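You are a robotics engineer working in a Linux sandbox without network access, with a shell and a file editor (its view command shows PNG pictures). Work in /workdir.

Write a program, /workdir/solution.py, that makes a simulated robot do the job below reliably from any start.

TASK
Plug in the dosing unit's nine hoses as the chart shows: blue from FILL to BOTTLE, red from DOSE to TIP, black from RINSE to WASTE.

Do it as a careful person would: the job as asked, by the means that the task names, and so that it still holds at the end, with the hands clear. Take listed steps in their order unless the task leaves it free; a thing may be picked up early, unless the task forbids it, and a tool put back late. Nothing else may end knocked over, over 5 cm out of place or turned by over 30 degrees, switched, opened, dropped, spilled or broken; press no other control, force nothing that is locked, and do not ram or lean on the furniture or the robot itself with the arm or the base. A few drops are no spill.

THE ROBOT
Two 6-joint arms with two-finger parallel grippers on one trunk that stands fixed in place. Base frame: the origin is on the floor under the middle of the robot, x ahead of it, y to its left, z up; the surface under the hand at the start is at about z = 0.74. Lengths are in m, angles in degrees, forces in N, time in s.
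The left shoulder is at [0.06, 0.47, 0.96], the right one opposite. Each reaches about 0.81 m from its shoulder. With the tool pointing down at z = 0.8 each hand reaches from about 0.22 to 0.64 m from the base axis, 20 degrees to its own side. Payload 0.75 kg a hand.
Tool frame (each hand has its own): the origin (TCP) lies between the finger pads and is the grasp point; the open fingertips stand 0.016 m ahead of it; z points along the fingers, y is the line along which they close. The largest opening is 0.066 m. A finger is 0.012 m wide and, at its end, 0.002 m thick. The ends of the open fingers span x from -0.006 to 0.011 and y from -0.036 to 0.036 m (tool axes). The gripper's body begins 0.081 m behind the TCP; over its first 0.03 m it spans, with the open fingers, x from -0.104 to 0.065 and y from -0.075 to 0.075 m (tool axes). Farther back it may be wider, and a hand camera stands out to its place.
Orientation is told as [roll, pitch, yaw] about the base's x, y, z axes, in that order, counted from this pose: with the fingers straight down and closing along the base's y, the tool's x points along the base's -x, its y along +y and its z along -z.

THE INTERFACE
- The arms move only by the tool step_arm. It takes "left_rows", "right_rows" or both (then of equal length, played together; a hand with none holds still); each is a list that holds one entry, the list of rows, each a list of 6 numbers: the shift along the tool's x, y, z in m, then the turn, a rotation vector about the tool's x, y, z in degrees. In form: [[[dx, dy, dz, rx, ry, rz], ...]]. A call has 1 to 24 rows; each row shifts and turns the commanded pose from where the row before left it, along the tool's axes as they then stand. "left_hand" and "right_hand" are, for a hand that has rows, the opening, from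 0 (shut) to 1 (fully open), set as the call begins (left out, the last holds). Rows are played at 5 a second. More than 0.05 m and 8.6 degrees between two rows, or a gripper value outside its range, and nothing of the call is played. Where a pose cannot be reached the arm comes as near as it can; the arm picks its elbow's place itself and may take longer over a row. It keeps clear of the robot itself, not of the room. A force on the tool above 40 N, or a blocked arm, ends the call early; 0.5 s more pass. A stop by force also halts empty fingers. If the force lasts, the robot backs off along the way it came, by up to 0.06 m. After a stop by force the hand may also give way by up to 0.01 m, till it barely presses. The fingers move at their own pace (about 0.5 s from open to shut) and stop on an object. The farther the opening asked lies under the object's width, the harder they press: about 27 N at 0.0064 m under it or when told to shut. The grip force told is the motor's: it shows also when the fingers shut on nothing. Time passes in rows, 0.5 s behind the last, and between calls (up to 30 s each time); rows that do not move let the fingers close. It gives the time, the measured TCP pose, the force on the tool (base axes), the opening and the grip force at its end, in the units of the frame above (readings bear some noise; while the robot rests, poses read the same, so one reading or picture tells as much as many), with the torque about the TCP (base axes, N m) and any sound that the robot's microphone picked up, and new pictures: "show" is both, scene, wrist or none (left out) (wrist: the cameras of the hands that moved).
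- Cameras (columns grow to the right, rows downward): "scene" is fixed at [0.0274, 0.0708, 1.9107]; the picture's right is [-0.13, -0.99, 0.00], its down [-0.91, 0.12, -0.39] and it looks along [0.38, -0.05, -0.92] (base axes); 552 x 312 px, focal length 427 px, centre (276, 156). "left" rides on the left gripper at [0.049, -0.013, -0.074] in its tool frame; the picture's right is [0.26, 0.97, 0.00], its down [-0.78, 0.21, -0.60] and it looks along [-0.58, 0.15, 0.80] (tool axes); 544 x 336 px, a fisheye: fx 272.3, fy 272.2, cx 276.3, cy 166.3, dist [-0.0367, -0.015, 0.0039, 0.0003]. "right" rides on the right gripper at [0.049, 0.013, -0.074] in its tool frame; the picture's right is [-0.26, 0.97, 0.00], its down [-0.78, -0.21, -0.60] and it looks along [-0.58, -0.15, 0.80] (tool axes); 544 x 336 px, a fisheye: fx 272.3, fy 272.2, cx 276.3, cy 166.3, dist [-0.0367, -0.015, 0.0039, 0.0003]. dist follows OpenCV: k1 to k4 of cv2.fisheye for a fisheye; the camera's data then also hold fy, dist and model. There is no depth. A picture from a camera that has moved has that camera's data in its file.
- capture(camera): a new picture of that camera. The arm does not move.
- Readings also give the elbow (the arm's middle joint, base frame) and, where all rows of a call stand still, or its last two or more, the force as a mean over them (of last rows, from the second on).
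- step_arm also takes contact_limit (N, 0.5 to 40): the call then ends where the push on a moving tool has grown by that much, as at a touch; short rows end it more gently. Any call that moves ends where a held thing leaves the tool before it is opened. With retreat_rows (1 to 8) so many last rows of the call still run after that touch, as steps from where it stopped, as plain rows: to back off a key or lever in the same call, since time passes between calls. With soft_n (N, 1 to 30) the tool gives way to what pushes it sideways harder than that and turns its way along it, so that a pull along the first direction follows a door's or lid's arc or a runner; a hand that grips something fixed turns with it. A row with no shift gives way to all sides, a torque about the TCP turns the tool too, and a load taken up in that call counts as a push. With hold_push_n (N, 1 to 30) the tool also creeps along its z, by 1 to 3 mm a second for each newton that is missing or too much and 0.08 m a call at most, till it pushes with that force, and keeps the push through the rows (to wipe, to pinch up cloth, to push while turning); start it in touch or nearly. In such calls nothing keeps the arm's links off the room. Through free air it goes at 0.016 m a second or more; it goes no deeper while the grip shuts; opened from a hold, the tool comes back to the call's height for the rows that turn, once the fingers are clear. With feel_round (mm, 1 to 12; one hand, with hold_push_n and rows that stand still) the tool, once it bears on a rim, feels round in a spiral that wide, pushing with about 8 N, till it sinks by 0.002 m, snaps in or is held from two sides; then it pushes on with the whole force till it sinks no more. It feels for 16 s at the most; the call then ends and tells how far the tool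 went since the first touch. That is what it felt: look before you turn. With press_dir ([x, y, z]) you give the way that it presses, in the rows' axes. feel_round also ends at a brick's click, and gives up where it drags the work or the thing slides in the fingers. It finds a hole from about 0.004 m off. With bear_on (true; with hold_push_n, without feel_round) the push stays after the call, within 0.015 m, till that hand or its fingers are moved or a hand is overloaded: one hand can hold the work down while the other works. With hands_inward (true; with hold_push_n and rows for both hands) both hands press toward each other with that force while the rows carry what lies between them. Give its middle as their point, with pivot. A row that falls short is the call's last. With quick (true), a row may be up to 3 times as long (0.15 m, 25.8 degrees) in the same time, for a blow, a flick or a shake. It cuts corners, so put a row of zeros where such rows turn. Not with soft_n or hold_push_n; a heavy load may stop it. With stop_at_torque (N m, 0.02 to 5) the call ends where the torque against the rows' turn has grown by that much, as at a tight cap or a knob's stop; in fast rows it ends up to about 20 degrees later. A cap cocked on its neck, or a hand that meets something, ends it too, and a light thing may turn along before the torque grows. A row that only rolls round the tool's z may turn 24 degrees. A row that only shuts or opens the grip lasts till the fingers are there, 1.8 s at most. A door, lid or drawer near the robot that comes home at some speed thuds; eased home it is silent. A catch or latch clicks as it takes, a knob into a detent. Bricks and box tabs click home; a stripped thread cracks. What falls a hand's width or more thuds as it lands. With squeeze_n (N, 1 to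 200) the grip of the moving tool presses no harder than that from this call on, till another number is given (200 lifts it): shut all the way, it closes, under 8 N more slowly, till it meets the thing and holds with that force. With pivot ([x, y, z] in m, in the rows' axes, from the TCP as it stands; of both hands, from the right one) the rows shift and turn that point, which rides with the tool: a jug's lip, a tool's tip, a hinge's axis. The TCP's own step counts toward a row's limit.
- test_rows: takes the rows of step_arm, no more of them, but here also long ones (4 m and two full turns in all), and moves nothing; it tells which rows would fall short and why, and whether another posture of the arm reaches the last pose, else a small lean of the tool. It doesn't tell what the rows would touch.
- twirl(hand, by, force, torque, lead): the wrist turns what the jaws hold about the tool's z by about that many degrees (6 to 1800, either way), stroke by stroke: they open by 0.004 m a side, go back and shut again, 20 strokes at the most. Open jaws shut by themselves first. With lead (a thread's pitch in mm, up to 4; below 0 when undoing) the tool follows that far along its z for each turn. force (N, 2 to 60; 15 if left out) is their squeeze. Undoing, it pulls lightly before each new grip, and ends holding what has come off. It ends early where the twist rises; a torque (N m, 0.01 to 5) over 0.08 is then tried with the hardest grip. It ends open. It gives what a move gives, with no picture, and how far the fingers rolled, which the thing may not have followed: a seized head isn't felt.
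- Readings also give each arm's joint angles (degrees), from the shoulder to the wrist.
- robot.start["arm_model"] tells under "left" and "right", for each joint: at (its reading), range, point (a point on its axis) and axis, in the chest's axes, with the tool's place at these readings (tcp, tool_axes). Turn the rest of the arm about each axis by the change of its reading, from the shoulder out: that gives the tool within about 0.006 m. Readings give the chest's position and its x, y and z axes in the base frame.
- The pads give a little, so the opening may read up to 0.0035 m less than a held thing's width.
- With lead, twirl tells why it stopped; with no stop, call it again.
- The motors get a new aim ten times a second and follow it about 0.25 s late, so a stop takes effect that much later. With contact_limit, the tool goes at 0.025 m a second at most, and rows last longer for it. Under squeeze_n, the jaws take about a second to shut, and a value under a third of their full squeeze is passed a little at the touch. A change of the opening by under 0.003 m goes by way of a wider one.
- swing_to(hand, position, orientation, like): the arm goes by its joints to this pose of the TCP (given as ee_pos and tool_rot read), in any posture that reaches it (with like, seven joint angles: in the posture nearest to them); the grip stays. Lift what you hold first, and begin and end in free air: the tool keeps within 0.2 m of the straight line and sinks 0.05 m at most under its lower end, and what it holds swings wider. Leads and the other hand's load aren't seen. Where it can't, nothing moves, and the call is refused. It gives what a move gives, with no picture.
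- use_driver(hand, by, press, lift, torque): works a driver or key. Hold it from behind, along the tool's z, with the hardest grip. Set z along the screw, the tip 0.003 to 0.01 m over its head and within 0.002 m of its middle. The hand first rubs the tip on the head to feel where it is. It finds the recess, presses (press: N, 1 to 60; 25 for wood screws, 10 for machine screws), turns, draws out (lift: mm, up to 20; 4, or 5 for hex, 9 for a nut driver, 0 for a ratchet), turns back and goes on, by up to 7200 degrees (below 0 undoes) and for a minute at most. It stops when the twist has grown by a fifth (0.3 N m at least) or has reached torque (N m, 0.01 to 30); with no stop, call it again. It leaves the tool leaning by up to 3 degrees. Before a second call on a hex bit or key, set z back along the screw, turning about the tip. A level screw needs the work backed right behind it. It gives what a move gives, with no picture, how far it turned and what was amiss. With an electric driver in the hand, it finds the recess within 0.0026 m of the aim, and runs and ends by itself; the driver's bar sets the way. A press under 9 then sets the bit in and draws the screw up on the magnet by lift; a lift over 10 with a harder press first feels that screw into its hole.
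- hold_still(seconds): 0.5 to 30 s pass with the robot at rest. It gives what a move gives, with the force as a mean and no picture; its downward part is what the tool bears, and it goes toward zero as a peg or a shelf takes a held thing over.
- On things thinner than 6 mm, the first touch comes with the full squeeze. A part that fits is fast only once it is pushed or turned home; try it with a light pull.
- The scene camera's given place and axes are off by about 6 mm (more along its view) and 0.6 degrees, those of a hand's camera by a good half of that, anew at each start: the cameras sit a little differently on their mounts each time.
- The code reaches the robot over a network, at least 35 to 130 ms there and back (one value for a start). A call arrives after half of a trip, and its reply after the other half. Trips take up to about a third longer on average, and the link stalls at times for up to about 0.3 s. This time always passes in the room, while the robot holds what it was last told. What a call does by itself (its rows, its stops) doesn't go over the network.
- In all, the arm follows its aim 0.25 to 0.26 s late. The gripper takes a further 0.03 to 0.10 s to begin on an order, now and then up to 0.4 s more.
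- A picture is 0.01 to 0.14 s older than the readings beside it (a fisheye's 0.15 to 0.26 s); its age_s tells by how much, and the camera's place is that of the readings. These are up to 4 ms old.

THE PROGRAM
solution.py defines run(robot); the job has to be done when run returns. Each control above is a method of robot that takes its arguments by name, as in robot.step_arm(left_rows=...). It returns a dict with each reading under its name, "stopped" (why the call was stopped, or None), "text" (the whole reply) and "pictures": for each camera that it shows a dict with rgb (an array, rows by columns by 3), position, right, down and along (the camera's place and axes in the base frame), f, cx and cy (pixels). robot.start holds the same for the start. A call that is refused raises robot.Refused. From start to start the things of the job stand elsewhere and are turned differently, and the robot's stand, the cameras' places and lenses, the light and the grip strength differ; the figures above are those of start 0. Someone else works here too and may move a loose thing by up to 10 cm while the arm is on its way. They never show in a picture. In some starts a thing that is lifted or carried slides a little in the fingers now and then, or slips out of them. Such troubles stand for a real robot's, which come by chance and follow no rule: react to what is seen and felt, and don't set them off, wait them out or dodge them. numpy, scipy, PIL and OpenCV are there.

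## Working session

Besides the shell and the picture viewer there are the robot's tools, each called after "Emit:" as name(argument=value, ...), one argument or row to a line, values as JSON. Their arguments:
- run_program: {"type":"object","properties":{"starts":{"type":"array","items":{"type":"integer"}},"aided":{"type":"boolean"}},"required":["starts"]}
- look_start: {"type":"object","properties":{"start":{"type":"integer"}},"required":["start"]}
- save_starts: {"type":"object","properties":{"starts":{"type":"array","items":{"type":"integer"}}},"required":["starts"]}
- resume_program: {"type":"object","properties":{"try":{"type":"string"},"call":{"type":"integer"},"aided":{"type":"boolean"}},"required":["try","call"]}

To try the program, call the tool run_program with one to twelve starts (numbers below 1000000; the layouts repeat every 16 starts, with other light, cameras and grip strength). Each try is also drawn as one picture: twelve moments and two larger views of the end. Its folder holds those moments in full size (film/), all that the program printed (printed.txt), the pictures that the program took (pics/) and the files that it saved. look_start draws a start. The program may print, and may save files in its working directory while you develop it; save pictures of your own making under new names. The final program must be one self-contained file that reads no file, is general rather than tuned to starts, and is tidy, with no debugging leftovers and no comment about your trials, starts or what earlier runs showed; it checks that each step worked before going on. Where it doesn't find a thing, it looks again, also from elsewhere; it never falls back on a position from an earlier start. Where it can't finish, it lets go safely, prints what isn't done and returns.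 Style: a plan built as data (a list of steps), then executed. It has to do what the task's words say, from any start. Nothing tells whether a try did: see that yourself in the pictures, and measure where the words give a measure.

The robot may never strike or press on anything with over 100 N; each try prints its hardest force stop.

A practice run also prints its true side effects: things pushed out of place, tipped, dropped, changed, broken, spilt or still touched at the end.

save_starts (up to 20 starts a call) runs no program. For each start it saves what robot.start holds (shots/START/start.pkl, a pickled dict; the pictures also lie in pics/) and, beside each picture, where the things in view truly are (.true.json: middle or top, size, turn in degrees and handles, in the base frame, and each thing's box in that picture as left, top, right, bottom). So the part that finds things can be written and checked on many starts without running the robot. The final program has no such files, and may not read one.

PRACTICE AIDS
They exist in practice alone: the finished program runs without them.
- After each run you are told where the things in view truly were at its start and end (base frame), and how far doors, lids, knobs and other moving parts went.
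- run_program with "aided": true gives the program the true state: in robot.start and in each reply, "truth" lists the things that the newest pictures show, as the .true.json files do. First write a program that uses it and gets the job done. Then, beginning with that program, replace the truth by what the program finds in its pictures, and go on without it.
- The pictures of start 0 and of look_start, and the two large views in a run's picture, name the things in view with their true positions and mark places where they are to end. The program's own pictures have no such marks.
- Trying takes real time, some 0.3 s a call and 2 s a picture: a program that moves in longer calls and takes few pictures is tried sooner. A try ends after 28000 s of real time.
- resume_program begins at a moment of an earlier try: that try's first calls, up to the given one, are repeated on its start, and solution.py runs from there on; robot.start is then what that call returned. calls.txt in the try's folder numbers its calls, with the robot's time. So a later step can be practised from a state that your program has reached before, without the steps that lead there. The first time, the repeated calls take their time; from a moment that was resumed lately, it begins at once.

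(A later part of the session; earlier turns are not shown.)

```bash
cd /workdir; cat src/a_geometry.py src/b_arm.py
```

```text
"""Plugs the dosing unit's nine hoses in as its chart shows.

Both arms are first calibrated on the printed rings of the sockets. Then, module by module, each
hose goes into its lower socket and is laid out on the table, and its free plug is fetched from
there to the upper socket. Lengths are in m and angles in radians; a pose is a 4 x 4 matrix.
"""
from contextlib import suppress
from dataclasses import dataclass
from itertools import groupby, permutations, product

import cv2
import numpy as np
from scipy import ndimage
from scipy.optimize import least_squares
from scipy.spatial.transform import Rotation

DEG = np.pi / 180
X, Y, Z = np.eye(3)
TABLE = 0.74
COLOURS = ("blue", "red", "black")
MODULES = ("ACID", "ALKALI", "HARDNESS")

# The unit's frame: origin at the middle lower socket, x into the face, y to the left, z up.
# Sockets 0 to 8 are the lower ones from left to right, 9 to 17 the upper ones.
SOCKETS = np.array([[0.055 * row, 0.116 * (1 - module) + 0.034 * (1 - column), 0.056 * row]
                    for row in (0, 1) for module in range(3) for column in range(3)])
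SOCKET_HEIGHT = 0.034
RING = 0.00787
CHART = np.array([[0.301 + 0.042 * row, 0.133 * (1 - module) + 0.042 * (1 - column), 0.143 + 0.086 * row]
                  for row in (0, 1) for module in range(3) for column in range(3)])
# Boxes as lowest and highest corner: housing, modules, cylinders, and the chart on its stand.
UNIT_BOXES = np.array([[[0.0, -0.179, -0.04], [0.24, 0.179, 0.027]],
                       [[0.055, -0.169, 0.0], [0.2, 0.169, 0.082]],
                       [[0.146, -0.135, 0.0], [0.185, 0.135, 0.152]],
                       [[0.243, -0.222, -0.04], [0.5, 0.222, 0.15]],
                       [[0.29, -0.222, 0.0], [0.5, 0.222, 0.4]]])
BENCH = np.array([[-0.227, -0.547], [0.32, 0.547]])
WALL = np.array([[[-1.0, -1.0, -1.0], [1.0, BENCH[0, 1], 1.0]]])
PEDESTAL = np.array([[[-0.3, -0.6, 0.0], [0.175, 0.6, 0.9]]])


class Trouble(Exception):
    """A step did not work out."""


class Missing(Trouble):
    """The plug for a step was not found, or cannot be taken where it lies."""


# ---------------------------------------------------------------- geometry

def frame(place=(0, 0, 0), turn=(0, 0, 0)):
    """The pose with this origin and rotation vector."""
    pose = np.eye(4)
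    pose[:3, :3] = cv2.Rodrigues(np.array(turn, float))[0]
    pose[:3, 3] = place
    return pose


def inverse(pose):
    return np.linalg.inv(pose)


def carried(pose, points):
    return np.asarray(points) @ pose[:3, :3].T + pose[:3, 3]


def difference(start, end):
    """Shift and rotation vector from one pose to another, in the axes of the first."""
    step = inverse(start) @ end
    return np.r_[step[:3, 3], Rotation.from_matrix(step[:3, :3]).as_rotvec()]


def shifted(pose, shift):
    return frame(shift) @ pose


def heading(pose):
    return np.arctan2(pose[1, 0], pose[0, 0])


def wrapped(angle):
    return (angle + np.pi) % (2 * np.pi) - np.pi


def norm(vectors):
    return np.linalg.norm(vectors, axis=-1)


def direction(vectors):
    return vectors / (norm(vectors)[..., None] + 1e-12)


def tool_pose(place, yaw=0.0, tilt=0.0, roll=0.0):
    """Fingers down, then tilted forward, rolled about the forward line and turned about z."""
    return frame(place, yaw * Z) @ frame(turn=roll * X) @ frame(turn=(np.pi - tilt) * Y)


def box_distance(points, boxes):
    """The distance of each point from the nearest box; negative inside one."""
    outside = np.maximum(boxes[:, 0] - points[..., None, :], points[..., None, :] - boxes[:, 1])
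    return (norm(np.maximum(outside, 0)) + np.minimum(outside.max(-1), 0)).min(-1)


class Camera:
    """A fisheye picture with the pose that it was taken from."""

    def __init__(self, picture, pose):
        self.picture, self.pose = picture, pose
        self.eye = pose[:3, 3]
        self.focal = np.array([picture["f"], picture["fy"]])
        self.centre = np.array([picture["cx"], picture["cy"]])
        self.size = np.array(picture["rgb"].shape[1::-1])

    def at(self, pose):
        return Camera(self.picture, pose)

    def seen_from(self, pose):
        return self.at(inverse(pose) @ self.pose)

    def nudged(self, change):
        return self.at(self.pose @ frame(change[:3], change[3:]))

    def stretch(self, angle):
        square, k = angle * angle, self.picture["dist"]
        return 1 + square * (k[0] + square * (k[1] + square * (k[2] + square * k[3])))

    def project(self, points):
        local = (np.asarray(points) - self.eye) @ self.pose[:3, :3]
        radius = np.hypot(local[..., 0], local[..., 1]) + 1e-12
        angle = np.minimum(np.arctan2(radius, local[..., 2]), 1.5)
        return local[..., :2] * (angle * self.stretch(angle) / radius)[..., None] * self.focal + self.centre

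    def ray(self, pixels):
        flat = (np.asarray(pixels, float) - self.centre) / self.focal
        angle = radius = norm(flat)[..., None]
        for _ in range(6):
            angle = radius / self.stretch(angle)
        return np.concatenate([direction(flat) * np.sin(angle), np.cos(angle)], -1) @ self.pose[:3, :3].T

    def on_level(self, pixels, height):
        ray = self.ray(pixels)
        return self.eye + ray * ((height - self.eye[2]) / ray[..., 2])[..., None]

    def shows(self, pixels, margin=3):
        inside = ((pixels > margin) & (pixels < self.size - 1 - margin)).all(-1)
        return inside & (norm((pixels - self.centre) / self.focal) < 0.98)

    def edge_normals(self, points, tangents, outward):
        """Pixels of points on edges, and the edges' outward normals in the picture."""
        pixels = self.project(points)
        along = self.project(points + 1e-4 * direction(tangents)) - pixels
        normals = direction(along[..., ::-1] * [1, -1])
        side = ((self.project(points + 1e-3 * outward) - pixels) * normals).sum(-1)
        return pixels, normals * np.sign(side)[..., None]

    def layer(self, name):
        """Log brightness, or how strongly each pixel shows a hose colour."""
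        if name not in self.picture:
            rgb = self.picture["rgb"].astype(np.float32)
            if name in ("red", "blue"):
                own = 0 if name == "red" else 2
                self.picture[name] = (rgb[..., own] - (rgb[..., 1] + rgb[..., 2 - own]) / 2) / 100
            else:
                self.picture[name] = np.log(rgb.mean(2) + 10) * (-1 if name == "black" else 1)
        return self.picture[name]

    def slopes(self, name, blur):
        key = (name, blur)
        if key not in self.picture:
            self.picture[key] = np.dstack([ndimage.gaussian_filter(self.layer(name), blur, order=order)
                                           for order in ((0, 1), (1, 0))])
        return self.picture[key]

    def clutter(self):
        """How much of each pixel's surroundings is edge."""
        if "clutter" not in self.picture:
            self.picture["clutter"] = ndimage.gaussian_filter(np.tanh(norm(self.slopes("light", 1.2)) / 0.05), 3)
        return self.picture["clutter"]

    def sample(self, name, points):
        return sample(self.layer(name), self.project(points))


def sample(image, pixels):
    pixels = np.asarray(pixels, np.float32)
    rows = pixels.reshape(-1, pixels.shape[-2], 2)
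    values = cv2.remap(image, rows, None, cv2.INTER_LINEAR, borderMode=cv2.BORDER_REPLICATE)
    return values.reshape(pixels.shape[:-1] + image.shape[2:])


def grid(middle, across, down, half_width, half_height, step):
    """A raster of points on a plane, to resample a picture on."""
    columns, rows = (np.arange(-round(half / step), round(half / step) + 1) * step
                     for half in (half_width, half_height))
    return middle + columns[None, :, None] * across + rows[:, None, None] * down


def peak(profiles):
    """Place (in samples from the middle) and height of each row's maximum; height 0 at its ends."""
    rows, count = np.arange(len(profiles)), profiles.shape[1]
    best = profiles.argmax(1)
    inner = best.clip(1, count - 2)
    before, here, after = (profiles[rows, inner + k] for k in (-1, 0, 1))
    fine = (0.5 * (before - after) / np.minimum(before - 2 * here + after, -1e-9)).clip(-1, 1)
    return inner + fine - (count - 1) / 2, np.where(best == inner, here, 0)


def fall_profiles(image, pixels, normals, reach):
    """How fast the image falls off along each normal, in half pixels up to reach either way."""
    offsets = np.arange(-reach - 3, reach + 3.01, 0.5)
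    values = sample(image, pixels[:, None] + normals[:, None] * offsets[:, None])
    return -2 * ndimage.gaussian_filter1d(values, 1.5, axis=1, order=1)[:, 6:-6]


def maxima(score, size, least):
    """Rows and columns of the local maxima above least, the highest first."""
    rows, columns = np.nonzero((score == ndimage.maximum_filter(score, size)) & (score > least))
    return sorted(zip(rows, columns), key=lambda at: -score[at])


# ---------------------------------------------------------------- the arms

JOINTS = [0, 1, 3, 4, 5, 6]
LIMITS = np.array([[-170, 170], [-98, 66], [16, 172], [-170, 170], [13, 120], [-171, 171]]) * DEG
FULL_GAP = 0.066
ROW_SHIFT, ROW_TURN, CALL_ROWS = 0.034, 7 * DEG, 24
# Averaging a path over one swing of a hanging hose (in rows) leaves the hose at rest.
SMOOTHING = np.array([0.8, 1, 1, 1, 0.8]) / 4.6


class Arm:
    """One arm. Its joint angles are the true ones: the readings plus the calibrated offsets."""

    def __init__(self, robot, side):
        self.robot, self.side = robot, side
        self.sign = 1 if side == "left" else -1
        self.senses = np.array([-self.sign, 1, 1, -self.sign, 1, -self.sign])
        model = robot.start["arm_model"][side]
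        points, angles = np.array(model["point"]), np.radians(model["at"])[JOINTS] * self.senses
        upper = points[3] - points[1]
        self.shoulder = points[1] + robot.start["chest position"]
        self.upper, self.fore = norm(upper), norm(points[5] - points[3])
        self.hand = norm(np.array(model["tcp"]) - points[5])
        self.crank = np.arctan2(upper @ [np.cos(angles[0]), np.sin(angles[0]), 0], upper[2]) - angles[1]
        self.offsets = np.zeros(6)
        self.note(robot.start)
        picture = robot.start["pictures"][side]
        seen = frame(picture["position"])
        seen[:3, :3] = Rotation.from_matrix(np.array([picture[k] for k in ("right", "down", "along")]).T).as_matrix()
        self.mount = inverse(self.pose()) @ seen
        self.aim, self.synced = self.reading, False
        # How far the aim must lead each joint while it turns down (row 0) and up (row 1).
        self.lead = np.array([[-0.15, -1.5, -0.7, 0, 0, 0], [0.15, -0.25, 0.05, 0, 0, 0]]) * DEG
        self.way = np.zeros(6, int)
        self.sounds = []

    def note(self, reply):
        self.reply = reply
        told = frame(reply[self.side + "_ee_pos"])
        told[:3, :3] = Rotation.from_euler("xyz", reply[self.side + "_tool_rot"], degrees=True).as_matrix()
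        near = np.radians(reply[self.side + "_joint angles"])[JOINTS] * self.senses
        exact = self.solve(told @ frame(turn=np.pi * Y))
        self.reading = near if exact is None or np.abs(exact - near).max() > 2 * DEG else exact
        self.gap = reply[self.side + "_finger_gap"]
        self.force = np.array(reply[self.side + "_ft_force"])

    @property
    def joints(self):
        return self.reading + self.offsets

    def links(self, q):
        """Elbow, wrist and the forearm's frame."""
        base = frame(self.shoulder, q[0] * Z)
        elbow = carried(base @ frame(turn=(q[1] + self.crank) * Y), self.upper * Z)
        forearm = frame(elbow, q[0] * Z) @ frame(turn=(q[1] + q[2]) * Y) @ frame(self.fore * Z)
        return elbow, forearm[:3, 3], forearm

    def pose(self, q=None):
        q = self.joints if q is None else q
        wrist = frame(turn=q[3] * Z) @ frame(turn=q[4] * Y) @ frame(self.hand * Z, q[5] * Z)
        return self.links(q)[2] @ wrist

    def jacobian(self, q, point=(0, 0, 0)):
        """How a point of the tool moves with each joint."""
        place = carried(self.pose(q), point)
        return np.array([carried(self.pose(q + 1e-6 * unit), point) - place for unit in np.eye(6)]).T / 1e-6

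    def solve(self, pose):
        """The joint angles for a pose, elbow up and wrist bent down; None if it is too far."""
        reach = carried(pose, -self.hand * Z) - self.shoulder
        cosine = (reach @ reach - self.upper ** 2 - self.fore ** 2) / (2 * self.upper * self.fore)
        if abs(cosine) > 1:
            return None
        bend = np.arccos(cosine)
        inner = np.arctan2(self.fore * np.sin(bend), self.upper + self.fore * cosine)
        lift = np.arctan2(np.hypot(*reach[:2]), reach[2]) - inner - self.crank
        q = np.array([np.arctan2(reach[1], reach[0]), lift, bend + self.crank, 0, 0, 0])
        rest = self.links(q)[2][:3, :3].T @ pose[:3, :3]
        q[3:] = (np.arctan2(rest[1, 2], rest[0, 2]), np.arccos(rest[2, 2].clip(-1, 1)),
                 np.arctan2(rest[2, 1], -rest[2, 0]))
        return q

    def margin(self, pose):
        """How far the joints stay from their limits in a pose; negative if it can't be taken."""
        q = self.solve(pose)
        if q is None:
            return -np.pi
        spare = np.minimum(q - self.offsets - LIMITS[:, 0], LIMITS[:, 1] - q + self.offsets)
        return min(spare.min(), (q[2] - self.crank - 14 * DEG) / 2)

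    def reaches(self, pose):
        return self.margin(pose) >= 0

    def path(self, poses):
        """Joint angles along straight lines through the poses; the wrist's joints turn evenly."""
        path = [self.joints]
        for pose in poses:
            start, end = path[-1], self.solve(pose)
            if self.margin(pose) < -4 * DEG:
                raise Trouble("a pose is out of reach")
            first, last = self.pose(start)[:3, 3], pose[:3, 3]
            count = int(max(norm(last - first) / 0.012, np.abs(end - start).max() / (4 * DEG))) + 1
            for share in np.arange(1, count) / count:
                q = start + share * (end - start)
                slope = self.jacobian(q)[:, :3]
                for _ in range(3):
                    miss = first + share * (last - first) - self.pose(q)[:3, 3]
                    q[:3] += np.linalg.solve(slope.T @ slope + 2e-4 * np.eye(3), slope.T @ miss)
                    q[2] = max(q[2], self.crank + 10 * DEG)
                path.append(q)
            path.append(end)

    def move(self, *poses, pace=1.0, gap=None, look=False):
        """Goes through the poses in free air; gives a picture from the end if asked."""
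        path = self.path(poses)
        places = [self.pose(q) for q in path]
        steps = np.array([difference(a, b) for a, b in zip(places, places[1:])])
        cost = np.max([norm(steps[:, :3]) / (ROW_SHIFT * pace), norm(steps[:, 3:]) / ROW_TURN,
                       np.abs(np.diff(path, axis=0)).max(1) / (10 * DEG)], 0)
        clock = np.r_[0, np.cumsum(cost + 1e-9)]
        calls = int(clock[-1] / (CALL_ROWS - len(SMOOTHING) - 1)) + 1
        for call in range(calls):
            times = clock[-1] / calls * (call + np.linspace(0, 1, int(clock[-1] / calls) + 2))
            if len(times) > 3:
                times = np.convolve(np.pad(times, len(SMOOTHING) - 1, "edge"), SMOOTHING, "valid")
            rows = np.array([np.interp(times[1:], clock, column) for column in path.T]).T
            self.follow(rows, gap, look and call == calls - 1)
        return self.camera() if look else None

    def follow(self, rows, gap, look):
        """Plays joint angles, leading each joint by what its friction needs, and learns that lead."""
        lead, way, last = self.aim - self.reading, self.way.copy(), self.joints
        aims, columns = [], np.arange(6)
        driven = np.zeros(6, bool)
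        for q in rows:
            wanted = (q > last).astype(int)
            turning = np.abs(q - last) > np.where(wanted == way, 0.01, 0.12) * DEG
            way, last = np.where(turning, wanted, way), np.where(turning, q, last)
            driven |= turning
            lead = np.where(turning, self.lead[way, columns], lead)
            aims.append(last - self.offsets + lead)
        self.play(aims + aims[-1:] * 2 * look, gap, look)
        _keep('lead', side=self.side, q=self.joints, lag=self.aim - self.reading, way=way, driven=driven, miss=rows[-1] - self.joints)
        change = np.where(driven, self.aim - self.reading - self.lead[way, columns], 0)
        self.lead[way, columns] += change
        self.lead[1 - way, columns] += change * np.where(columns > 2, 1, 0.5 * (way == self.way))
        self.lead[1 - way, columns] += np.maximum(self.lead[0] - self.lead[1], 0) * (1 - 2 * way)
        self.way = way

    def play(self, aims, gap=None, look=False):
        """Sends aims (joint angles as they are read) as rows."""
        rows, last = [], self.pose(self.aim)
        for aim in aims:
            pose = self.pose(aim)
            step = difference(last, pose)
            count = int(max(norm(step[:3]) / 0.049, norm(step[3:]) / (8.5 * DEG))) + 1
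            for left in range(count, 0, -1):
                step = difference(last, pose) / left
                rows.append([*map(float, step[:3]), *map(float, step[3:] / DEG)])
                last = last @ frame(step[:3], step[3:])
        self.aim = aims[-1]
        for first in range(0, len(rows), CALL_ROWS):
            order = {self.side + "_rows": [rows[first:first + CALL_ROWS]]}
            if gap is not None:
                order[self.side + "_hand"] = gap / FULL_GAP
            if look and first + CALL_ROWS >= len(rows):
                order["show"] = "wrist"
            self.call(self.robot.step_arm, **order)

    def call(self, control, **order):
        try:
            self.note(control(**order))
        except self.robot.Refused as refusal:
            self.aim, self.synced = self.reading, False
            raise Trouble(f"the {self.side} arm refused: {refusal}") from refusal
        self.sounds += [line for line in self.reply["text"].splitlines() if line.startswith("heard")]
        if self.reply["stopped"] or "out of reach" in self.reply["text"]:
            self.aim, self.synced = self.reading, False
            raise Trouble(f"the {self.side} arm stopped: {self.reply['stopped'] or 'out of reach'}")

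    def heard(self, sound):
        """How often a sound has come during this arm's calls."""
        return sum(line.count(sound) for line in self.sounds)

    def swing(self, pose):
        """Goes to a pose in free air by the joints, which also makes the aim known exactly."""
        aim = self.solve(pose) - self.offsets
        told = self.pose(aim)
        angles = Rotation.from_matrix((told @ frame(turn=np.pi * Y))[:3, :3]).as_euler("xyz", degrees=True)
        self.call(self.robot.swing_to, hand=self.side, position=told[:3, 3].tolist(),
                  orientation=angles.tolist(), like=np.insert(aim * self.senses / DEG, 2, 0).tolist())
        self.aim, self.synced = aim, True

    def grip(self, gap, look=False):
        self.play([self.aim] * 3, gap, look)
        return self.camera() if look else None

    def camera(self):
        """The hand camera's picture at the present pose, in the base frame."""
        pictures = self.reply.get("pictures") or {}
        if self.side not in pictures:
            pictures = self.robot.capture(camera=self.side)["pictures"]
        return Camera(dict(pictures[self.side]), self.pose() @ self.mount)
```

```bash
cd /workdir; cat src/c_calibration.py src/e_hand.py
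```

```text
# ---------------------------------------------------------------- calibration

# Straight pieces of the open fingers' outline as the right camera sees it (tool frame, mm).
FINGER_EDGES = np.array([[[-0.7, 32.3, 12.1], [-16.8, 36.4, -43.9]], [[-1.0, 32.4, 14.0], [2.9, 32.2, 14.0]],
                         [[9.4, 34.8, 13.2], [16.1, 48.7, -19.9]], [[-2.7, -33.3, 12.7], [-19.0, -36.4, -43.4]],
                         [[-1.2, -32.2, 14.3], [2.7, -31.8, 14.3]], [[9.0, -35.7, 13.2], [16.1, -48.9, -20.1]]]) / 1000
MOUNT_SPREAD = np.array([0.004] * 3 + [0.3 * DEG] * 3)
AROUND = np.array([[0, np.cos(a), np.sin(a)] for a in np.arange(32) * np.pi / 16])


def fit_mount(arm, picture):
    """Where the hand camera sits, from the open fingers' outline: pose and whitening matrix, or None."""
    grey = picture["rgb"].mean(2, dtype=np.float32) / 100
    nominal = Camera(dict(picture, grey=grey), arm.mount)
    edges = FINGER_EDGES * [1, -arm.sign, 1]
    shares = [np.linspace(0, 1, count)[:, None] for count in (20, 8, 14) * 2]
    points = np.vstack([a + share * (b - a) for (a, b), share in zip(edges, shares)])
    tangents = np.vstack([0 * share + b - a for (a, b), share in zip(edges, shares)])
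    core = np.c_[np.full(len(points), 0.002), 0.04 * np.sign(points[:, 1]), np.full(len(points), -0.012)]
    _, normals = nominal.edge_normals(points, tangents, direction(points - core))
    span = np.arange(-0.012, 0.0121, 0.001)
    shifts = np.stack(np.meshgrid(span, span, span), -1).reshape(-1, 3)
    rise = (sample(nominal.slopes("grey", 2.0), nominal.project(points - shifts[:, None])) * normals).sum(-1)
    change = np.r_[shifts[np.tanh(rise / 0.08).sum(1).argmax()] @ arm.mount[:3, :3], 0, 0, 0]
    for reach in (5, 3, 2):
        pixels, normals = nominal.nudged(change).edge_normals(points, tangents, direction(points - core))
        offsets, strength = peak(-fall_profiles(grey, pixels, normals, reach))
        good, found = strength > 0.06, pixels + normals * offsets[:, None] / 2

        def misses(x):
            off = ((nominal.nudged(x).project(points) - found) * normals).sum(1)
            return np.r_[off[good] / 0.6, x / MOUNT_SPREAD / 2]

        fit = least_squares(misses, change, loss="soft_l1", x_scale=MOUNT_SPREAD)
        change = fit.x
    if (np.abs(fit.fun[:-6]) < 1.5).sum() < 0.6 * len(points):
        return None
    return nominal.nudged(change).pose, whitening(fit.jac, 0.0003, 0.05 * DEG)


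def whitening(jacobian, shift, turn):
    """The matrix that weighs a pose's error by a fit's own spread plus a least spread."""
    spread = np.linalg.inv(jacobian.T @ jacobian) + np.diag([shift ** 2] * 3 + [turn ** 2] * 3)
    return np.linalg.cholesky(np.linalg.inv(spread)).T


def ring_match(camera, points, step, upper):
    """How much each point of a raster on the unit's face looks like an empty socket."""
    radius = norm(grid(np.zeros(3), Y, Z, 0.0105, 0.0105, step / 4))
    ring, hole = np.abs(radius - RING) < 0.001, radius < 0.0033
    pattern = (ring - 0.4 * hole if upper else -0.5 * ring - hole).astype(np.float32)
    blur = 0.9 * norm(points.mean((0, 1)) - camera.eye) / camera.focal[0] / (step / 4)
    pattern = cv2.GaussianBlur(pattern, (0, 0), blur)[len(radius) // 2 % 4::4, len(radius) // 2 % 4::4]
    match = cv2.matchTemplate(camera.sample("light", points), pattern, cv2.TM_CCOEFF_NORMED)
    return np.pad(match, len(pattern) // 2) * camera.shows(camera.project(points), 8)


def find_unit(camera):
    """The unit's rough pose from the row of lower sockets, or None."""
    best, row = (0.0, None), SOCKETS[:9, 1]
    for distance in (0.36, 0.43, 0.52):
        points = grid([distance, camera.eye[1], TABLE + SOCKET_HEIGHT], Y, Z, 0.36, 0.11, 0.001)
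        match = ring_match(camera, points, 0.001, False)
        spots = maxima(match, 9, 0.55)[:30]
        if len(spots) < 6:
            continue
        places = camera.on_level(camera.project([points[at] for at in spots]), TABLE + SOCKET_HEIGHT)
        for a, b in np.argwhere(places[:, None, 1] > places[:, 1] + 0.1):
            span = places[a] - places[b]
            for i, j in np.argwhere(np.abs((row[:, None] - row) / norm(span) - 1) < 0.2):
                expected = places[b] + span * ((row - row[j]) / (row[i] - row[j]))[:, None]
                hits = np.exp(-(norm(expected[:, None] - places) / 0.008) ** 2)
                score = (hits * [match[at] for at in spots]).max(1).sum()
                if score > best[0] and hits.max(1).sum() > 6.5 and abs(span[0]) < 0.6 * span[1]:
                    best = score, frame(expected[4], np.arctan2(-span[0], span[1]) * Z)
    return best[1]


def ring_edges(camera, sockets, reach):
    """Points on the printed rings: on the model, in the picture, and the normals there."""
    step = 0.0002
    radii = RING + np.arange(-round(reach / step) - 10, round(reach / step) + 11) * step
    middles = np.repeat(SOCKETS[sockets], len(AROUND), 0)
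    outward = np.tile(AROUND, (len(sockets), 1))
    values = camera.sample("light", middles[:, None] + outward[:, None] * radii[:, None])
    values = ndimage.gaussian_filter1d(values, 1.5, axis=1) * np.where(middles[:, 2:] > 0, 1, -1)
    inner, outer = values[:, 10:-10] - values[:, :-20], values[:, 10:-10] - values[:, 20:]
    offsets, strength = peak(inner + outer)
    at = (np.arange(len(middles)), (inner + outer).argmax(1))
    found = middles + outward * (RING + offsets * step)[:, None]
    pixels, normals = camera.edge_normals(found, np.cross(outward, X), outward)
    scale = ((camera.project(found + 0.001 * outward) - pixels) * normals).sum(1)
    good = (np.minimum(inner[at], outer[at]) > np.maximum(0.05, 0.31 * strength)) & (strength > 0)
    good = (good & (scale > 0.6) & camera.shows(pixels)).reshape(len(sockets), -1)
    good = (good & (good.sum(1, keepdims=True) >= 10)).ravel()
    return (middles + RING * outward)[good], pixels[good], normals[good]


def track_rings(camera, sockets, windows, spread):
    """Refines a camera's pose in the unit's frame on these empty sockets: the fit, or None."""
    change, spread = np.zeros(6), np.repeat(spread, 3)
    sockets = [k for k in sockets if camera.shows(camera.project(SOCKETS[k]), 8)]
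    for window in windows:
        moved, pairs = camera.nudged(change), []
        for k in sockets:
            points = grid(SOCKETS[k], Y, Z, window + 0.011, window + 0.011, 0.0005)
            match = ring_match(moved, points, 0.0005, k > 8)
            if match.max() > 0.55:
                pairs.append((SOCKETS[k], moved.project(points[np.unravel_index(match.argmax(), match.shape)])))
        if not pairs:
            return None
        points, pixels = map(np.array, zip(*pairs))
        change = least_squares(lambda x: np.r_[(camera.nudged(x).project(points) - pixels).ravel(), x / spread],
                               change, loss="cauchy", f_scale=2, x_scale=spread).x
    for reach in (0.002, 0.001):
        points, pixels, normals = ring_edges(camera.nudged(change), sockets, reach) if sockets else ([],) * 3
        if len(points) < 14:
            return None
        fit = least_squares(
            lambda x: np.r_[((camera.nudged(x).project(points) - pixels) * normals).sum(1) / 0.4, x / spread],
            change, loss="soft_l1", x_scale=spread)
        change = fit.x
    return fit if np.median(np.abs(fit.fun[:-6])) < 0.9 else None


def read_chart(camera, module):
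    """The columns of one module's lower and upper sockets for each colour, or None if unclear."""
    dots = CHART[[3 * module + column + 9 * row for row in (0, 1) for column in range(3)]]
    across, up = lattice(0.018, 0.018, step=0.002).T
    places = dots + (across[:, None] * Y + up[:, None] * direction(CHART[9] - CHART[0]))[:, None]
    if not camera.shows(camera.project(dots), 8).all():
        return None
    blue, red, light = (camera.sample(name, places) for name in ("blue", "red", "light"))
    paper = np.percentile(light, 70)
    blue, red = ((tint - np.median(tint)) * 230 / np.exp(paper) for tint in (blue, red))
    marks = np.array([blue, red, (paper - light) / 0.6 - 2 * np.maximum(blue, red).clip(0)])
    score, lower, upper = max((marks[range(3), :, lower].clip(None, marks[range(3), :, np.add(upper, 3)]).min(0).max(),
                               lower, upper) for lower in permutations(range(3)) for upper in permutations(range(3)))
    _keep("chart", module=module, score=score, lower=lower, upper=upper)
    return dict(zip(COLOURS, zip(lower, upper))) if score > 0.4 else None


class Calibration:
    """Finds the joints' offsets, the cameras' mounts and the unit's pose from sightings of rings."""

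    def __init__(self, arms):
        self.arms, self.unit, self.sightings = arms, None, []
        self.mounts = {arm: (arm.mount, np.diag(1 / MOUNT_SPREAD)) for arm in arms}

    def add(self, arm, camera, fit):
        pose = camera.nudged(fit.x).pose
        self.sightings.append((arm, arm.reading, pose, whitening(fit.jac, 0.0004, 0.1 * DEG)))

    def unpack(self, x):
        parts = {arm: (part[:6], self.mounts[arm][0] @ frame(part[6:9], part[9:]))
                 for arm, part in zip(self.arms, x[4:].reshape(-1, 12))}
        return frame(x[:3], x[3] * Z), parts

    def misses(self, x):
        unit, parts = self.unpack(x)
        misses = [[(x[2] - TABLE - SOCKET_HEIGHT) / 0.002]]
        for arm, part in zip(self.arms, x[4:].reshape(-1, 12)):
            misses += [part[:6] / (2 * DEG), self.mounts[arm][1] @ part[6:]]
        for arm, reading, seen, weight in self.sightings:
            offsets, mount = parts[arm]
            miss = weight @ difference(unit @ seen, arm.pose(reading + offsets) @ mount)
            misses.append(miss / (1 + miss @ miss / 25) ** 0.25)
        return np.concatenate(misses)

    def update(self):
        x = np.r_[self.unit[:3, 3], heading(self.unit)]
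        for arm in self.arms:
            x = np.r_[x, arm.offsets, difference(self.mounts[arm][0], arm.mount)]
        self.fit = least_squares(self.misses, x, x_scale=0.01, ftol=1e-4, max_nfev=20)
        self.unit, parts = self.unpack(self.fit.x)
        for arm, (offsets, mount) in parts.items():
            arm.offsets, arm.mount = offsets, mount


# ---------------------------------------------------------------- the hands at the unit

# A finger from tip to root: least and most x, how far it stands outside the gap, and z.
FINGER = np.array([[-0.006, 0.007, 0.003, 0.016], [-0.012, 0.016, 0.017, -0.02], [-0.022, 0.025, 0.036, -0.055]])
FINGER = np.vstack([np.linspace(FINGER[0], FINGER[1], 4)[:-1], np.linspace(FINGER[1], FINGER[2], 4)])
PALM = np.array([[-0.104, 0], [-0.104, 0.035], [-0.072, 0.055], [-0.04, 0.075], [0, 0.075], [0.03, 0.075], [0.07, 0.04]])
HULL = np.array([[x, side * y, z] for x, y in PALM for side in (1, -1) for z in (-0.081, -0.12)]
                + [[x, y, -0.055] for x in (0.04, 0.07) for y in (-0.035, 0, 0.035)]
                + [[0.05 * np.cos(a), 0.05 * np.sin(a), -0.2] for a in np.arange(8) * np.pi / 4])
OBSTACLES = np.vstack([UNIT_BOXES, WALL])
TRAVEL = 0.115
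STIFFNESS = np.array([62, 170, 230, 42, 80, np.inf])


def finger_points(gap):
    return np.array([[x, side * (gap / 2 + out), z] for *ends, out, z in FINGER for x in ends for side in (1, -1)])


def raised(pose, height):
    return shifted(pose, max(height - pose[2, 3], 0) * Z)


def facing(tool):
    """The way that a hand looks: the heading of a plug that it holds."""
    return np.arctan2(-tool[0, 1], tool[1, 1])


class Hand:
    """An arm that is moved in the unit's frame and kept clear of the unit, the wall and the pedestal."""

    def __init__(self, arm, calibration):
        self.arm, self.calibration, self.sign = arm, calibration, arm.sign
        self.fix = np.eye(4)
        self.park_pose = tool_pose([0.34, 0.44 * arm.sign, 1.08])

    @property
    def unit(self):
        return self.calibration.unit @ self.fix

    @property
    def tool(self):
        return inverse(self.unit) @ self.arm.pose()

    def mirrored(self, place, yaw, tilt, roll):
        """This hand's counterpart to a pose of the right one; angles in degrees."""
        return tool_pose(np.multiply(place, [1, -self.sign, 1]), -self.sign * yaw * DEG, tilt * DEG, -self.sign * roll * DEG)

    def margin(self, pose):
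        return self.arm.margin(self.unit @ pose)

    def above(self, pose, height):
        """A pose raised to a height, and drawn toward the shoulder as far as the arm's reach demands."""
        inward = direction((carried(inverse(self.unit), self.arm.shoulder) - pose[:3, 3]) * [1, 1, 0])
        options = [shifted(raised(pose, height), step * inward) for step in np.arange(0, 0.07, 0.015)]
        return max(options, key=lambda option: min(self.margin(option), DEG))

    def winding(self, pose):
        """Where a hand faces in a pose, counted past half a turn the way that the wrist gets there."""
        q = self.arm.solve(self.unit @ pose)
        rough = q[0] - q[5] - q[3] * np.cos(q[4])
        return rough + wrapped(facing(pose) - rough)

    def clearance(self, pose, gap):
        points = carried(pose, np.vstack([finger_points(gap), HULL]))
        spare = min(box_distance(points, OBSTACLES).min(), box_distance(carried(self.unit, points), PEDESTAL).min())
        q = self.arm.solve(self.unit @ pose)
        if q is None:
            return spare
        joints = carried(inverse(self.unit), self.arm.links(q)[:2])
        return min(spare, box_distance(joints, WALL).min() - 0.055)

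    def allows(self, pose, gap, spare=0.006):
        return self.margin(pose) >= 0 and self.clearance(pose, gap) >= spare

    def is_clear(self, route, gap):
        """Whether a route can be played, and keeps off everything as well as its ends do."""
        if any(self.margin(pose) < 0 for pose in route[:-1]):
            return False
        try:
            path = self.arm.path([self.unit @ pose for pose in route])
        except Trouble:
            return False
        spare = [self.clearance(inverse(self.unit) @ self.arm.pose(q), gap) for q in [*path[::2], path[-1]]]
        return min(spare) >= min(0.012, spare[0] - 0.002, spare[-1] - 0.002)

    def first_clear(self, routes, gap):
        for route in routes:
            if self.is_clear(route, gap):
                return route
        raise Trouble(f"the {self.arm.side} hand finds no free way")

    def go(self, *poses, **options):
        camera = self.arm.move(*(self.unit @ pose for pose in poses), **options)
        return camera and camera.seen_from(self.unit)

    def hubs(self, start, end, height):
        """Two poses over the open table where the hand has room to turn from one pose to the other."""
        place = [-0.07, 0.3 * self.sign, height]
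        return [shifted(pose, place - pose[:3, 3]) for pose in (start, end)]

    def routes_to(self, pose):
        """Ways for the open hand to a pose, over all hoses."""
        start = self.tool
        step = difference(start, pose)
        if norm(step[:3]) < 0.06 and norm(step[3:]) < 40 * DEG:
            yield [pose]
        for height in (TRAVEL, 0.18, 0.25):
            up, over = self.above(start, height), self.above(pose, height)
            yield [up, over, pose]
            yield [up, *self.hubs(start, pose, height), over, pose]
        yield [self.above(start, TRAVEL), *self.hubs(start, pose, 0.18), pose]

    def gets_to(self, pose):
        return any(self.is_clear(route, FULL_GAP) for route in self.routes_to(pose))

    def travel(self, pose, look=False):
        return self.go(*self.first_clear(self.routes_to(pose), FULL_GAP), gap=FULL_GAP, look=look)

    def settle(self, pose, tolerance, tries):
        for _ in range(tries):
            if norm(self.tool[:2, 3] - pose[:2, 3]) < tolerance:
                return
            self.go(pose)

    def view(self, point, height, yaw=0.0, tilts=(-12, 0, 12, 24)):
        """A pose from which the camera sees a point between the fingertips, or None."""
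        for turn, tilt, share in product((0, 30, -30, 70, -70), tilts, (1, 0.8)):
            pose = tool_pose([0, 0, 0], yaw + turn * DEG, tilt * DEG)
            eye = carried(pose, self.arm.mount[:3, 3])
            sight = carried(pose, 0.016 * Z) - eye
            pose = shifted(pose, point + sight * share * height / sight[2] - eye)
            if self.margin(pose) > 3 * DEG and self.allows(pose, FULL_GAP, 0.02) and self.gets_to(pose):
                return pose
        return None

    def creep(self, shift, way=None):
        """Shifts the aim without turning it. No joint turns against a way, as friction would hold it."""
        arm = self.arm
        wrist = self.unit[:3, :3].T @ arm.jacobian(arm.joints, -arm.hand * Z)[:, :3]
        if way is not None:
            senses = np.sign(np.linalg.solve(wrist, way))
            shift = wrist @ (senses * (senses * np.linalg.solve(wrist, shift)).clip(0))
        aim = arm.solve(shifted(arm.pose(arm.aim), self.unit[:3, :3] @ shift))
        if aim is None:
            raise Trouble("a pose is out of reach")
        arm.play([aim])

    def touch(self):
        """Comes down till the fingertips rest lightly on something."""
        start = self.tool[2, 3]
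        for _ in range(8):
            _say("    touch", (self.tool[2, 3] - start) * 1000, self.arm.force)
            if self.arm.force[2] > 6.7:
                break
            self.creep(-0.0013 * Z)
        self.relax()

    def press(self, pose, lead, point, force):
        """Aims so far past a pose that the soft joints put a force on a point of the tool there."""
        arm, q = self.arm, self.arm.solve(self.unit @ pose)
        if q is None:
            raise Trouble("a pose is out of reach")
        arm.play([q - arm.offsets + lead + self.unit[:3, :3] @ force @ arm.jacobian(q, point) / STIFFNESS])

    def relax(self):
        """Takes the aim back to where the arm stands, so that it presses on nothing."""
        self.arm.play([self.arm.reading + self.arm.lead.mean(0)] * 2)

    def resync(self):
        """Makes the aim known again after a stop."""
        if not self.arm.synced:
            self.arm.swing(self.arm.pose())

    def park(self):
        if self.calibration.unit is None:
            self.arm.move(self.park_pose)
        else:
            self.travel(inverse(self.unit) @ self.park_pose)
```

```bash
cd /workdir; cat src/d_plugs.py
```

```text
# ---------------------------------------------------------------- plugs and hoses

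# A plug's frame: origin in the middle of its hexagonal body, x toward the metal nose, z up.
BODY, CORNER, NOSE, NOSE_RADIUS, SLEEVE, SLEEVE_RADII = 0.012, 0.00693, 0.0215, 0.0026, 0.021, (0.004, 0.003)
HOSE, HOME_DEPTH = 0.24, 0.0085
LYING = 0.006 - SOCKET_HEIGHT
CORNERS = np.array([[0, np.cos(a), np.sin(a)] for a in np.arange(7) * np.pi / 3]) * CORNER
FLATS = direction(CORNERS[:-1] + CORNERS[1:])
# Kinds of edges: the outline across and along the plug, that of the nose, and inner edges across and along.
END, SIDE, METAL, CREASE, RIDGE = range(5)
LYING_SPREAD = (0.003, 0.003, 1e-5, 0.05, 0.02, 0.1)
CELL = 0.0015


def seat(socket, depth):
    """The pose of a plug whose nose is so deep in a socket."""
    return frame(SOCKETS[socket] + (depth - NOSE) * X)


def plug_outline(eye, roll=0.0):
    """A plug's edges as seen from a point in its frame: points, tangents, outward ways and kinds."""
    rolled = frame(turn=roll * X)[:3, :3]
    edges, eye = [], eye @ rolled
    facing = ((eye - CORNERS[:-1]) * FLATS).sum(1) > 0
    for i in range(6):
        if facing[i] or facing[i - 1]:
            kind = RIDGE if facing[i] and facing[i - 1] else SIDE
            edges.append((CORNERS[i] - BODY * X, CORNERS[i] + BODY * X, CORNERS[i], 8, kind))
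        for end in (X, -X):
            cap = end @ eye > BODY
            if facing[i] or cap:
                edges.append((CORNERS[i] + BODY * end, CORNERS[i + 1] + BODY * end, FLATS[i] if cap else end, 3,
                              CREASE if cap and facing[i] else END))
    across = direction(np.cross(X, eye))
    for side in (across, -across):
        edges.append((SLEEVE_RADII[0] * side - BODY * X, SLEEVE_RADII[1] * side - SLEEVE * X, side, 4, SIDE))
        edges.append((NOSE_RADIUS * side + BODY * X, NOSE_RADIUS * side + (NOSE - 0.002) * X, side, 4, METAL))
    ahead = direction(np.cross(eye, across))
    for angle in (-0.7, 0, 0.7):
        way = np.cos(angle) * ahead + np.sin(angle) * across
        place, along = (NOSE - 0.002) * X + 0.0022 * way, 0.0008 * direction(np.cross(way, eye))
        edges.append((place - along, place + along, way, 1, METAL))
    top = direction(eye * [0, 1, 1])
    for angle in np.linspace(-1.2, 1.2, 5):
        way = np.cos(angle) * top + np.sin(angle) * across
        place, along = SLEEVE_RADII[1] * way - SLEEVE * X, 0.0009 * np.cross(X, way)
        edges.append((place - along, place + along, way, 1, CREASE))
    rows = [(a + (0.05 + 0.9 * (k + 0.5) / count) * (b - a), (b - a) / count, direction(outward), kind)
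            for a, b, outward, count, kind in edges for k in range(count)]
    points, tangents, outward, kinds = map(np.array, zip(*rows))
    sight = points[:, None] + direction(eye - points)[:, None] * np.linspace(-0.02, 0.02, 41)[:, None]
    along, radius = sight[..., 0], norm(sight[..., 1:])
    in_body = (np.abs(along) < BODY) & ((sight @ FLATS.T).max(-1) < 0.0063)
    in_ends = np.where(along > 0, (along < NOSE) & (radius < NOSE_RADIUS + 0.0005), radius < SLEEVE_RADII[0])
    in_ends &= np.abs(along) > BODY
    hidden = np.where(kinds == METAL, in_body[:, 21:].any(1),
                      np.where(points[:, 0] < -BODY - 1e-6, in_body.any(1), in_ends[:, 21:].any(1)))
    return *(vectors[~hidden] @ rolled.T for vectors in (points, tangents, outward)), kinds[~hidden]


def lattice(*reaches, step=0.001):
    """All points with coordinates up to these reaches either way."""
    spans = [np.arange(-round(reach / step), round(reach / step) + 1) * step for reach in reaches]
    return np.stack(np.meshgrid(*spans), -1).reshape(-1, len(reaches))


def search_plug(camera, colour, pose, shifts, turns, close, prices=0.0):
    """Tries a plug's outline at each shift and turn (a pose, a roll and a price): the best score, pose and roll."""
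    best, usual = (-9, pose, 0.0), None
    for turn, roll, price in turns:
        seen = camera.seen_from(pose @ turn)
        points, tangents, outward, kinds = plug_outline(seen.eye, roll)
        middles, normals = seen.edge_normals(points, tangents, outward)
        weights = np.take((1, 0.35, 1, 1, 0.35) if close else (1, 1, 3, 0, 0), kinds)
        lengths = norm(seen.project(points + tangents) - middles) * weights
        usual = usual or lengths.sum()
        pixels = seen.project(points + (shifts @ turn[:3, :3])[:, None])
        own, light = (-(sample(camera.slopes(name, 1.2), pixels) * normals).sum(-1) for name in (colour, "light"))
        support = np.tanh(edge_strength(kinds, own, light, colour, close) / 0.05)
        if close:
            support -= 0.6 * sample(camera.clutter(), pixels)
        scores = support @ lengths / (usual if close else lengths.sum()) - prices - price
        if scores.max() > best[0]:
            best = scores.max(), pose @ frame(shifts[scores.argmax()]) @ turn, roll
    return best


def edge_strength(kinds, own, light, colour, close):
    """Picks the contrast that each kind of edge shows. From close by a black plug mirrors its surroundings."""
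    outline = np.abs(own) if close and colour == "black" else own
    return np.choose(kinds, [outline, outline, np.abs(light) if close else 0.83 * light, np.abs(light), np.abs(light)])


def fit_plug(camera, colour, pose, roll, spread, close):
    """Refines a plug's pose on its edges; spread tells how far it may be off along and about its axes."""
    change, prior = np.zeros(6), np.diag(1 / np.square(spread))
    for reach in (3, 2, 1.5):
        seen = camera.seen_from(pose @ frame(change[:3], change[3:]))
        points, tangents, outward, kinds = plug_outline(seen.eye, roll)
        pixels, normals = seen.edge_normals(points, tangents, outward)
        own, light = (fall_profiles(camera.layer(name), pixels, normals, reach) for name in (colour, "light"))
        offsets, strength = peak(edge_strength(kinds[:, None], own, light, colour, close))
        slopes = np.array([((seen.project(carried(frame(step[:3], step[3:]), points)) - pixels) * normals).sum(1)
                           for step in 1e-5 * np.eye(6)]).T / 1e-5
        wanted = offsets / 2 + slopes @ change
        for _ in range(5):
            weighted = slopes.T * (strength > 0.02) / (0.5 + (wanted - slopes @ change) ** 2 * 2 / reach)
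            change = np.linalg.solve(weighted @ slopes + prior, weighted @ wanted)
    return pose @ frame(change[:3], change[3:])


def tipped(pitch):
    """A plug's pose over the place where it would lie flat, when its hose holds its tail up."""
    return frame(BODY * np.sin(pitch) * Z, pitch * Y)


def lying_turns(yaws, pitches):
    """The ways in which a plug may lie, for search_plug; angles in degrees."""
    return [(frame(turn=yaw * DEG * Z) @ tipped(pitch * DEG), roll * DEG, pitch / 500)
            for pitch in pitches for yaw in yaws for roll in ((0, 30) if pitch else (0,))]


def behind_fingers(eye, points, gap):
    """Which points a finger hides from the eye (all in the tool's frame)."""
    hidden = False
    for side in (1, -1):
        inner, outer = (FINGER_EDGES[k] * [1, side, 1] + side * (gap - FULL_GAP) / 2 * Y for k in (0, 2))
        core, within = (inner[1] + outer[1]) / 2 - eye, True
        for a, b in (inner, outer):
            normal = direction(np.cross(a - eye, b - eye))
            within = within & (direction(points - eye) @ normal * np.sign(core @ normal) > -0.03)
        hidden = hidden | within
    return hidden


def behind_boxes(eye, points, boxes):
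    hidden = np.zeros(points.shape[:-1], bool)
    steepness = 1 / (points - eye + 1e-9)
    for box in boxes:
        first, second = (box[0] - eye) * steepness, (box[1] - eye) * steepness
        enter, leave = np.minimum(first, second).max(-1), np.maximum(first, second).min(-1)
        hidden |= (enter < leave) & (enter < 1) & (leave > 0)
    return hidden


def disc(radius):
    return cv2.getStructuringElement(cv2.MORPH_ELLIPSE, (2 * round(radius / CELL) + 1,) * 2)


@dataclass(eq=False)
class Plug:
    """A plug on the table: its pose as if it lay flat, and how far it is tipped from there."""
    colour: str
    score: float
    distance: float
    pose: np.ndarray = None
    pitch: float = 0.0

    def set(self, pose):
        self.pose = frame([*pose[:2, 3], LYING], heading(pose) * Z)
        self.pitch = float(np.arcsin(-pose[2, 0]).clip(0))
        return self

    @property
    def place(self):
        return self.pose[:3, 3]

    def is_like(self, other):
        along, across, _ = np.abs(carried(inverse(self.pose), other.place))
        return self.colour == other.colour and along < 0.02 and across < 0.009


class Bench:
    """What lies on the table (in the unit's frame), kept up from the newest pictures."""

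    def __init__(self):
        xs, ys = (np.arange(low, high, CELL) for low, high in BENCH.T)
        self.points = np.stack(np.meshgrid(xs, ys, [LYING - 0.002], indexing="ij"), -1)[:, :, 0]
        self.maps = {colour: np.zeros(self.points.shape[:2], np.float32) for colour in COLOURS}
        self.seen = {colour: np.zeros(self.points.shape[:2], bool) for colour in COLOURS}
        self.plugs, self.misses = [], []

    @staticmethod
    def cells(points):
        """Column and row of points in the maps."""
        return (np.asarray(points)[..., 1::-1] - BENCH[0, ::-1]) / CELL

    def at(self, image, points):
        on_table = ((points[..., :2] > BENCH[0]) & (points[..., :2] < BENCH[1])).all(-1)
        return sample(image, self.cells(points).reshape(-1, 1, 2)).reshape(on_table.shape) * on_table

    def update(self, camera, tool, gap, screens):
        """Takes in a picture; screens are boxes that hide the table."""
        near = norm(self.points - camera.eye) < min(0.42, 2 * (camera.eye[2] - LYING))
        points = self.points[near]
        pixels = camera.project(points)
        into_tool = inverse(tool)
        shown, by_unit = np.zeros_like(near), np.zeros_like(near)
        by_unit[near] = behind_boxes(camera.eye, points, UNIT_BOXES + [[-0.004], [0.004]])
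        shown[near] = (camera.shows(pixels, 6) & ~by_unit[near] & ~behind_boxes(camera.eye, points, screens)
                       & ~behind_fingers(carried(into_tool, camera.eye), carried(into_tool, points), gap))
        if shown.sum() < 2000:
            return
        everywhere = np.zeros(near.shape + (2,), np.float32)
        everywhere[near] = pixels
        light = sample(camera.layer("light"), everywhere)
        usual, fresh = np.median(light[shown]), {}
        for colour, gain in (("blue", 190), ("red", 150)):
            tint = sample(camera.layer(colour), everywhere)
            fresh[colour] = (tint - np.median(tint[shown])) * gain / np.exp(usual) * shown
        # The unit counts as dark, so that the shadow at its foot is not taken for a hose.
        ground = np.where(shown, np.minimum(cv2.blur(light, (3, 3)), usual + 0.15), (usual - 0.1) * ~by_unit)
        ground = cv2.morphologyEx(ground.astype(np.float32), cv2.MORPH_CLOSE, disc(0.02))
        coloured = cv2.dilate(np.maximum(fresh["blue"], fresh["red"]).clip(0), disc(0.003))
        fresh["black"] = ((ground - light - 0.1) / 0.55 - 2 * coloured) * shown
        inner = cv2.erode(np.uint8(shown), disc(0.011)).astype(np.float32)
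        found, covered = [], behind_boxes(10 * Z, self.points, screens) & ~shown
        for colour in COLOURS:
            self.seen[colour][shown], self.seen[colour][covered] = True, False
            self.maps[colour][shown], self.maps[colour][covered] = fresh[colour][shown].clip(0, 1), 0
            found += self.plugs_in(camera, colour, inner)
        for old in self.plugs:
            again = [plug for plug in found if plug.is_like(old)]
            if (again and norm(old.place - again[0].place) < 0.004
                    and old.score > again[0].score and old.distance < 0.87 * again[0].distance):
                found[found.index(again[0])] = old
            elif not again and (self.at(inner, old.place) < 0.5
                                or old.score > 0.7 and self.at(self.thickness(old.colour), old.place) > 0.55):
                found.append(old)
        self.plugs = found

    def thickness(self, colour):
        return cv2.GaussianBlur(self.maps[colour], (0, 0), 0.004 / CELL)

    def plugs_in(self, camera, colour, inner):
        """The plugs of one colour in a picture: thick ends of hoses that have a plug's outline."""
        found, evidence = [], self.maps[colour]
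        thickness = self.thickness(colour) * inner
        patch = grid(np.zeros(3), X, Y, 0.018, 0.003, 0.003)
        onward = grid(0.038 * X, Y, X, 0.004, 0.008, 0.002)
        for spot in maxima(thickness, 11, 0.45 if colour == "black" else 0.62)[:12]:
            poses = [frame([*self.points[spot][:2], LYING], angle * Z) for angle in np.arange(18) * np.pi / 18]
            along = poses[np.argmax([self.at(evidence, carried(pose, patch)).sum() for pose in poses])]
            least = 0.47 if colour == "black" else 0.57
            for pitches in ((0,), (0, 15)):
                options = []
                for flip in (0, np.pi):
                    score, pose, roll = search_plug(camera, colour, along @ frame(turn=flip * Z), lattice(0.007, 0.007, 0),
                                                    lying_turns((0, 5, -5, 10, -10), pitches), False)
                    behind, ahead = (self.at(evidence, carried(pose, way * onward)).max(1).mean() for way in (-1, 1))
                    options.append((score - 0.3 * (1 - np.tanh(3 * (behind - ahead))), flip, pose, roll))
                score, _, pose, roll = max(options)
                if not 0.25 < score < least or norm(pose[:3, 3] - camera.eye) > 0.22:
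                    break
            _keep("candidate", colour=colour, pose=pose, score=score, thick=thickness[spot])
            if score > least:
                plug = Plug(colour, score, norm(pose[:3, 3] - camera.eye))
                found.append(plug.set(fit_plug(camera, colour, pose, roll, LYING_SPREAD, False)))
        return [plug for plug in found if not any(other.is_like(plug) and other.score > plug.score for other in found)]

    def trace(self, plug, end=None):
        """The likeliest course of a plug's hose, free or to a given end, and how well the maps bear it out."""
        step, bends = 0.006, np.array([-14, -7, -3, 0, 3, 7, 14]) * DEG
        evidence = np.maximum(self.maps[plug.colour], np.float32(0.32) * ~self.seen[plug.colour])
        evidence = cv2.GaussianBlur(evidence, (0, 0), 0.8)
        paths = carried(plug.pose, -BODY * X)[None, None]
        headings, scores = np.array([heading(plug.pose) + np.pi]), np.zeros(1)
        for left in reversed(range(round((HOSE - BODY - SLEEVE) / step))):
            parents = np.repeat(np.arange(len(paths)), len(bends))
            headings = (headings[:, None] + bends).ravel()
            ends = paths[parents, -1] + step * np.c_[np.cos(headings), np.sin(headings), 0 * headings]
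            scores = (scores[:, None] - 12 * bends ** 2).ravel() + np.tanh(2 * self.at(evidence, ends))
            short = 0 * scores if end is None else (norm(ends[:, :2] - end[:2]) - left * step - 0.03).clip(0)
            order = np.argsort(300 * short - scores)
            states = np.round(np.c_[ends[order, :2] / 0.002, headings[order] / (5 * DEG)])
            keep = order[np.sort(np.unique(states, axis=0, return_index=True)[1])[:150]]
            paths = np.concatenate([paths[parents[keep]], ends[keep, None]], 1)
            headings, scores = headings[keep], scores[keep]
        return paths[0], np.tanh(2 * self.at(evidence, paths[0])).mean() - 10 * short[keep[0]]

    def hoses(self, colour):
        """The plugs of a colour that have a hose, each with its course."""
        traced = [(plug, *self.trace(plug)) for plug in self.plugs if plug.colour == colour]
        return [(plug, course) for plug, course, support in traced if support > 0.58]

    def hose_to(self, colour, socket):
        """The plug and course of the hose whose other end sits in a socket, or None."""
        end, best = SOCKETS[socket] - 0.034 * X, (-np.inf, None)
        for plug in self.plugs:
            if plug.colour == colour and norm(plug.place - end) < HOSE + 0.01:
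                course, support = self.trace(plug, end)
                score = support - 0.15 * self.doubt(plug)
                if score > best[0] and support > max(0.5, self.trace(plug)[1] - 0.15):
                    best = score, (plug, course)
        return best[1]

    def hose_from(self, colour, socket):
        """The same from the hose's course alone, for when its free plug is not to be seen."""
        course, _ = self.trace(Plug(colour, 0, 0).set(seat(socket, HOME_DEPTH)))
        way = direction(course[-1] - course[-3])
        plug = Plug(colour, 0, 0).set(frame(course[-1] + BODY * way, np.arctan2(way[1], way[0]) * Z))
        return plug, course[::-1]

    def doubt(self, plug):
        """How often a grip at a plug's place has failed."""
        return sum(norm(plug.place - miss) < 0.025 for miss in self.misses)

    def expect(self, colour, place):
        """Notes that a hose may now lie anywhere within its length of a place."""
        self.seen[colour] &= norm(self.points[..., :2] - place[:2]) > HOSE + 0.04

    def forget(self, plug, course):
        """Takes a hose that was lifted off the maps."""
        line = np.vstack([carried(plug.pose, NOSE * X), course, course[-1] + 6 * (course[-1] - course[-2])])
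        cv2.polylines(self.maps[plug.colour], [np.int32(self.cells(line))], False, 0, round(0.022 / CELL))
        self.plugs = [other for other in self.plugs if other.colour != plug.colour
                      or min(norm(other.place - plug.place) - 0.01, norm(other.place - line[-1]) - 0.035) > 0]

    def room(self, pose, colour):
        """How far the table is free to both sides of a place on a hose; 0 if another lies across."""
        over = carried(pose, lattice(0.009, 0.006, 0, step=0.003))
        if any((self.at(self.maps[other], over) > 0.6).sum() > 2 for other in COLOURS if other != colour):
            return 0.0
        room, sides = 0.03, np.arange(0.009, 0.03, 0.001)
        for way, other in product((Y, -Y), COLOURS):
            beside = carried(pose, lattice(0.012, 0, 0, step=0.003)[:, None] + sides[:, None] * way)
            taken = self.at(self.maps[other], beside) > 0.5
            if other == colour:
                taken &= (np.cumsum(~taken, 1) > 0) | (sides > 0.019)
            room = sides[taken.any(0)].min(initial=room)
        return room

    def crowding(self, place):
        """How much lies close round a place."""
        offsets = lattice(0.045, 0.045, 0, step=0.003)
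        weights = np.exp(-(norm(offsets) / 0.025) ** 2)
        return sum(self.at(evidence, place + offsets) @ weights for evidence in self.maps.values()) / 30
```

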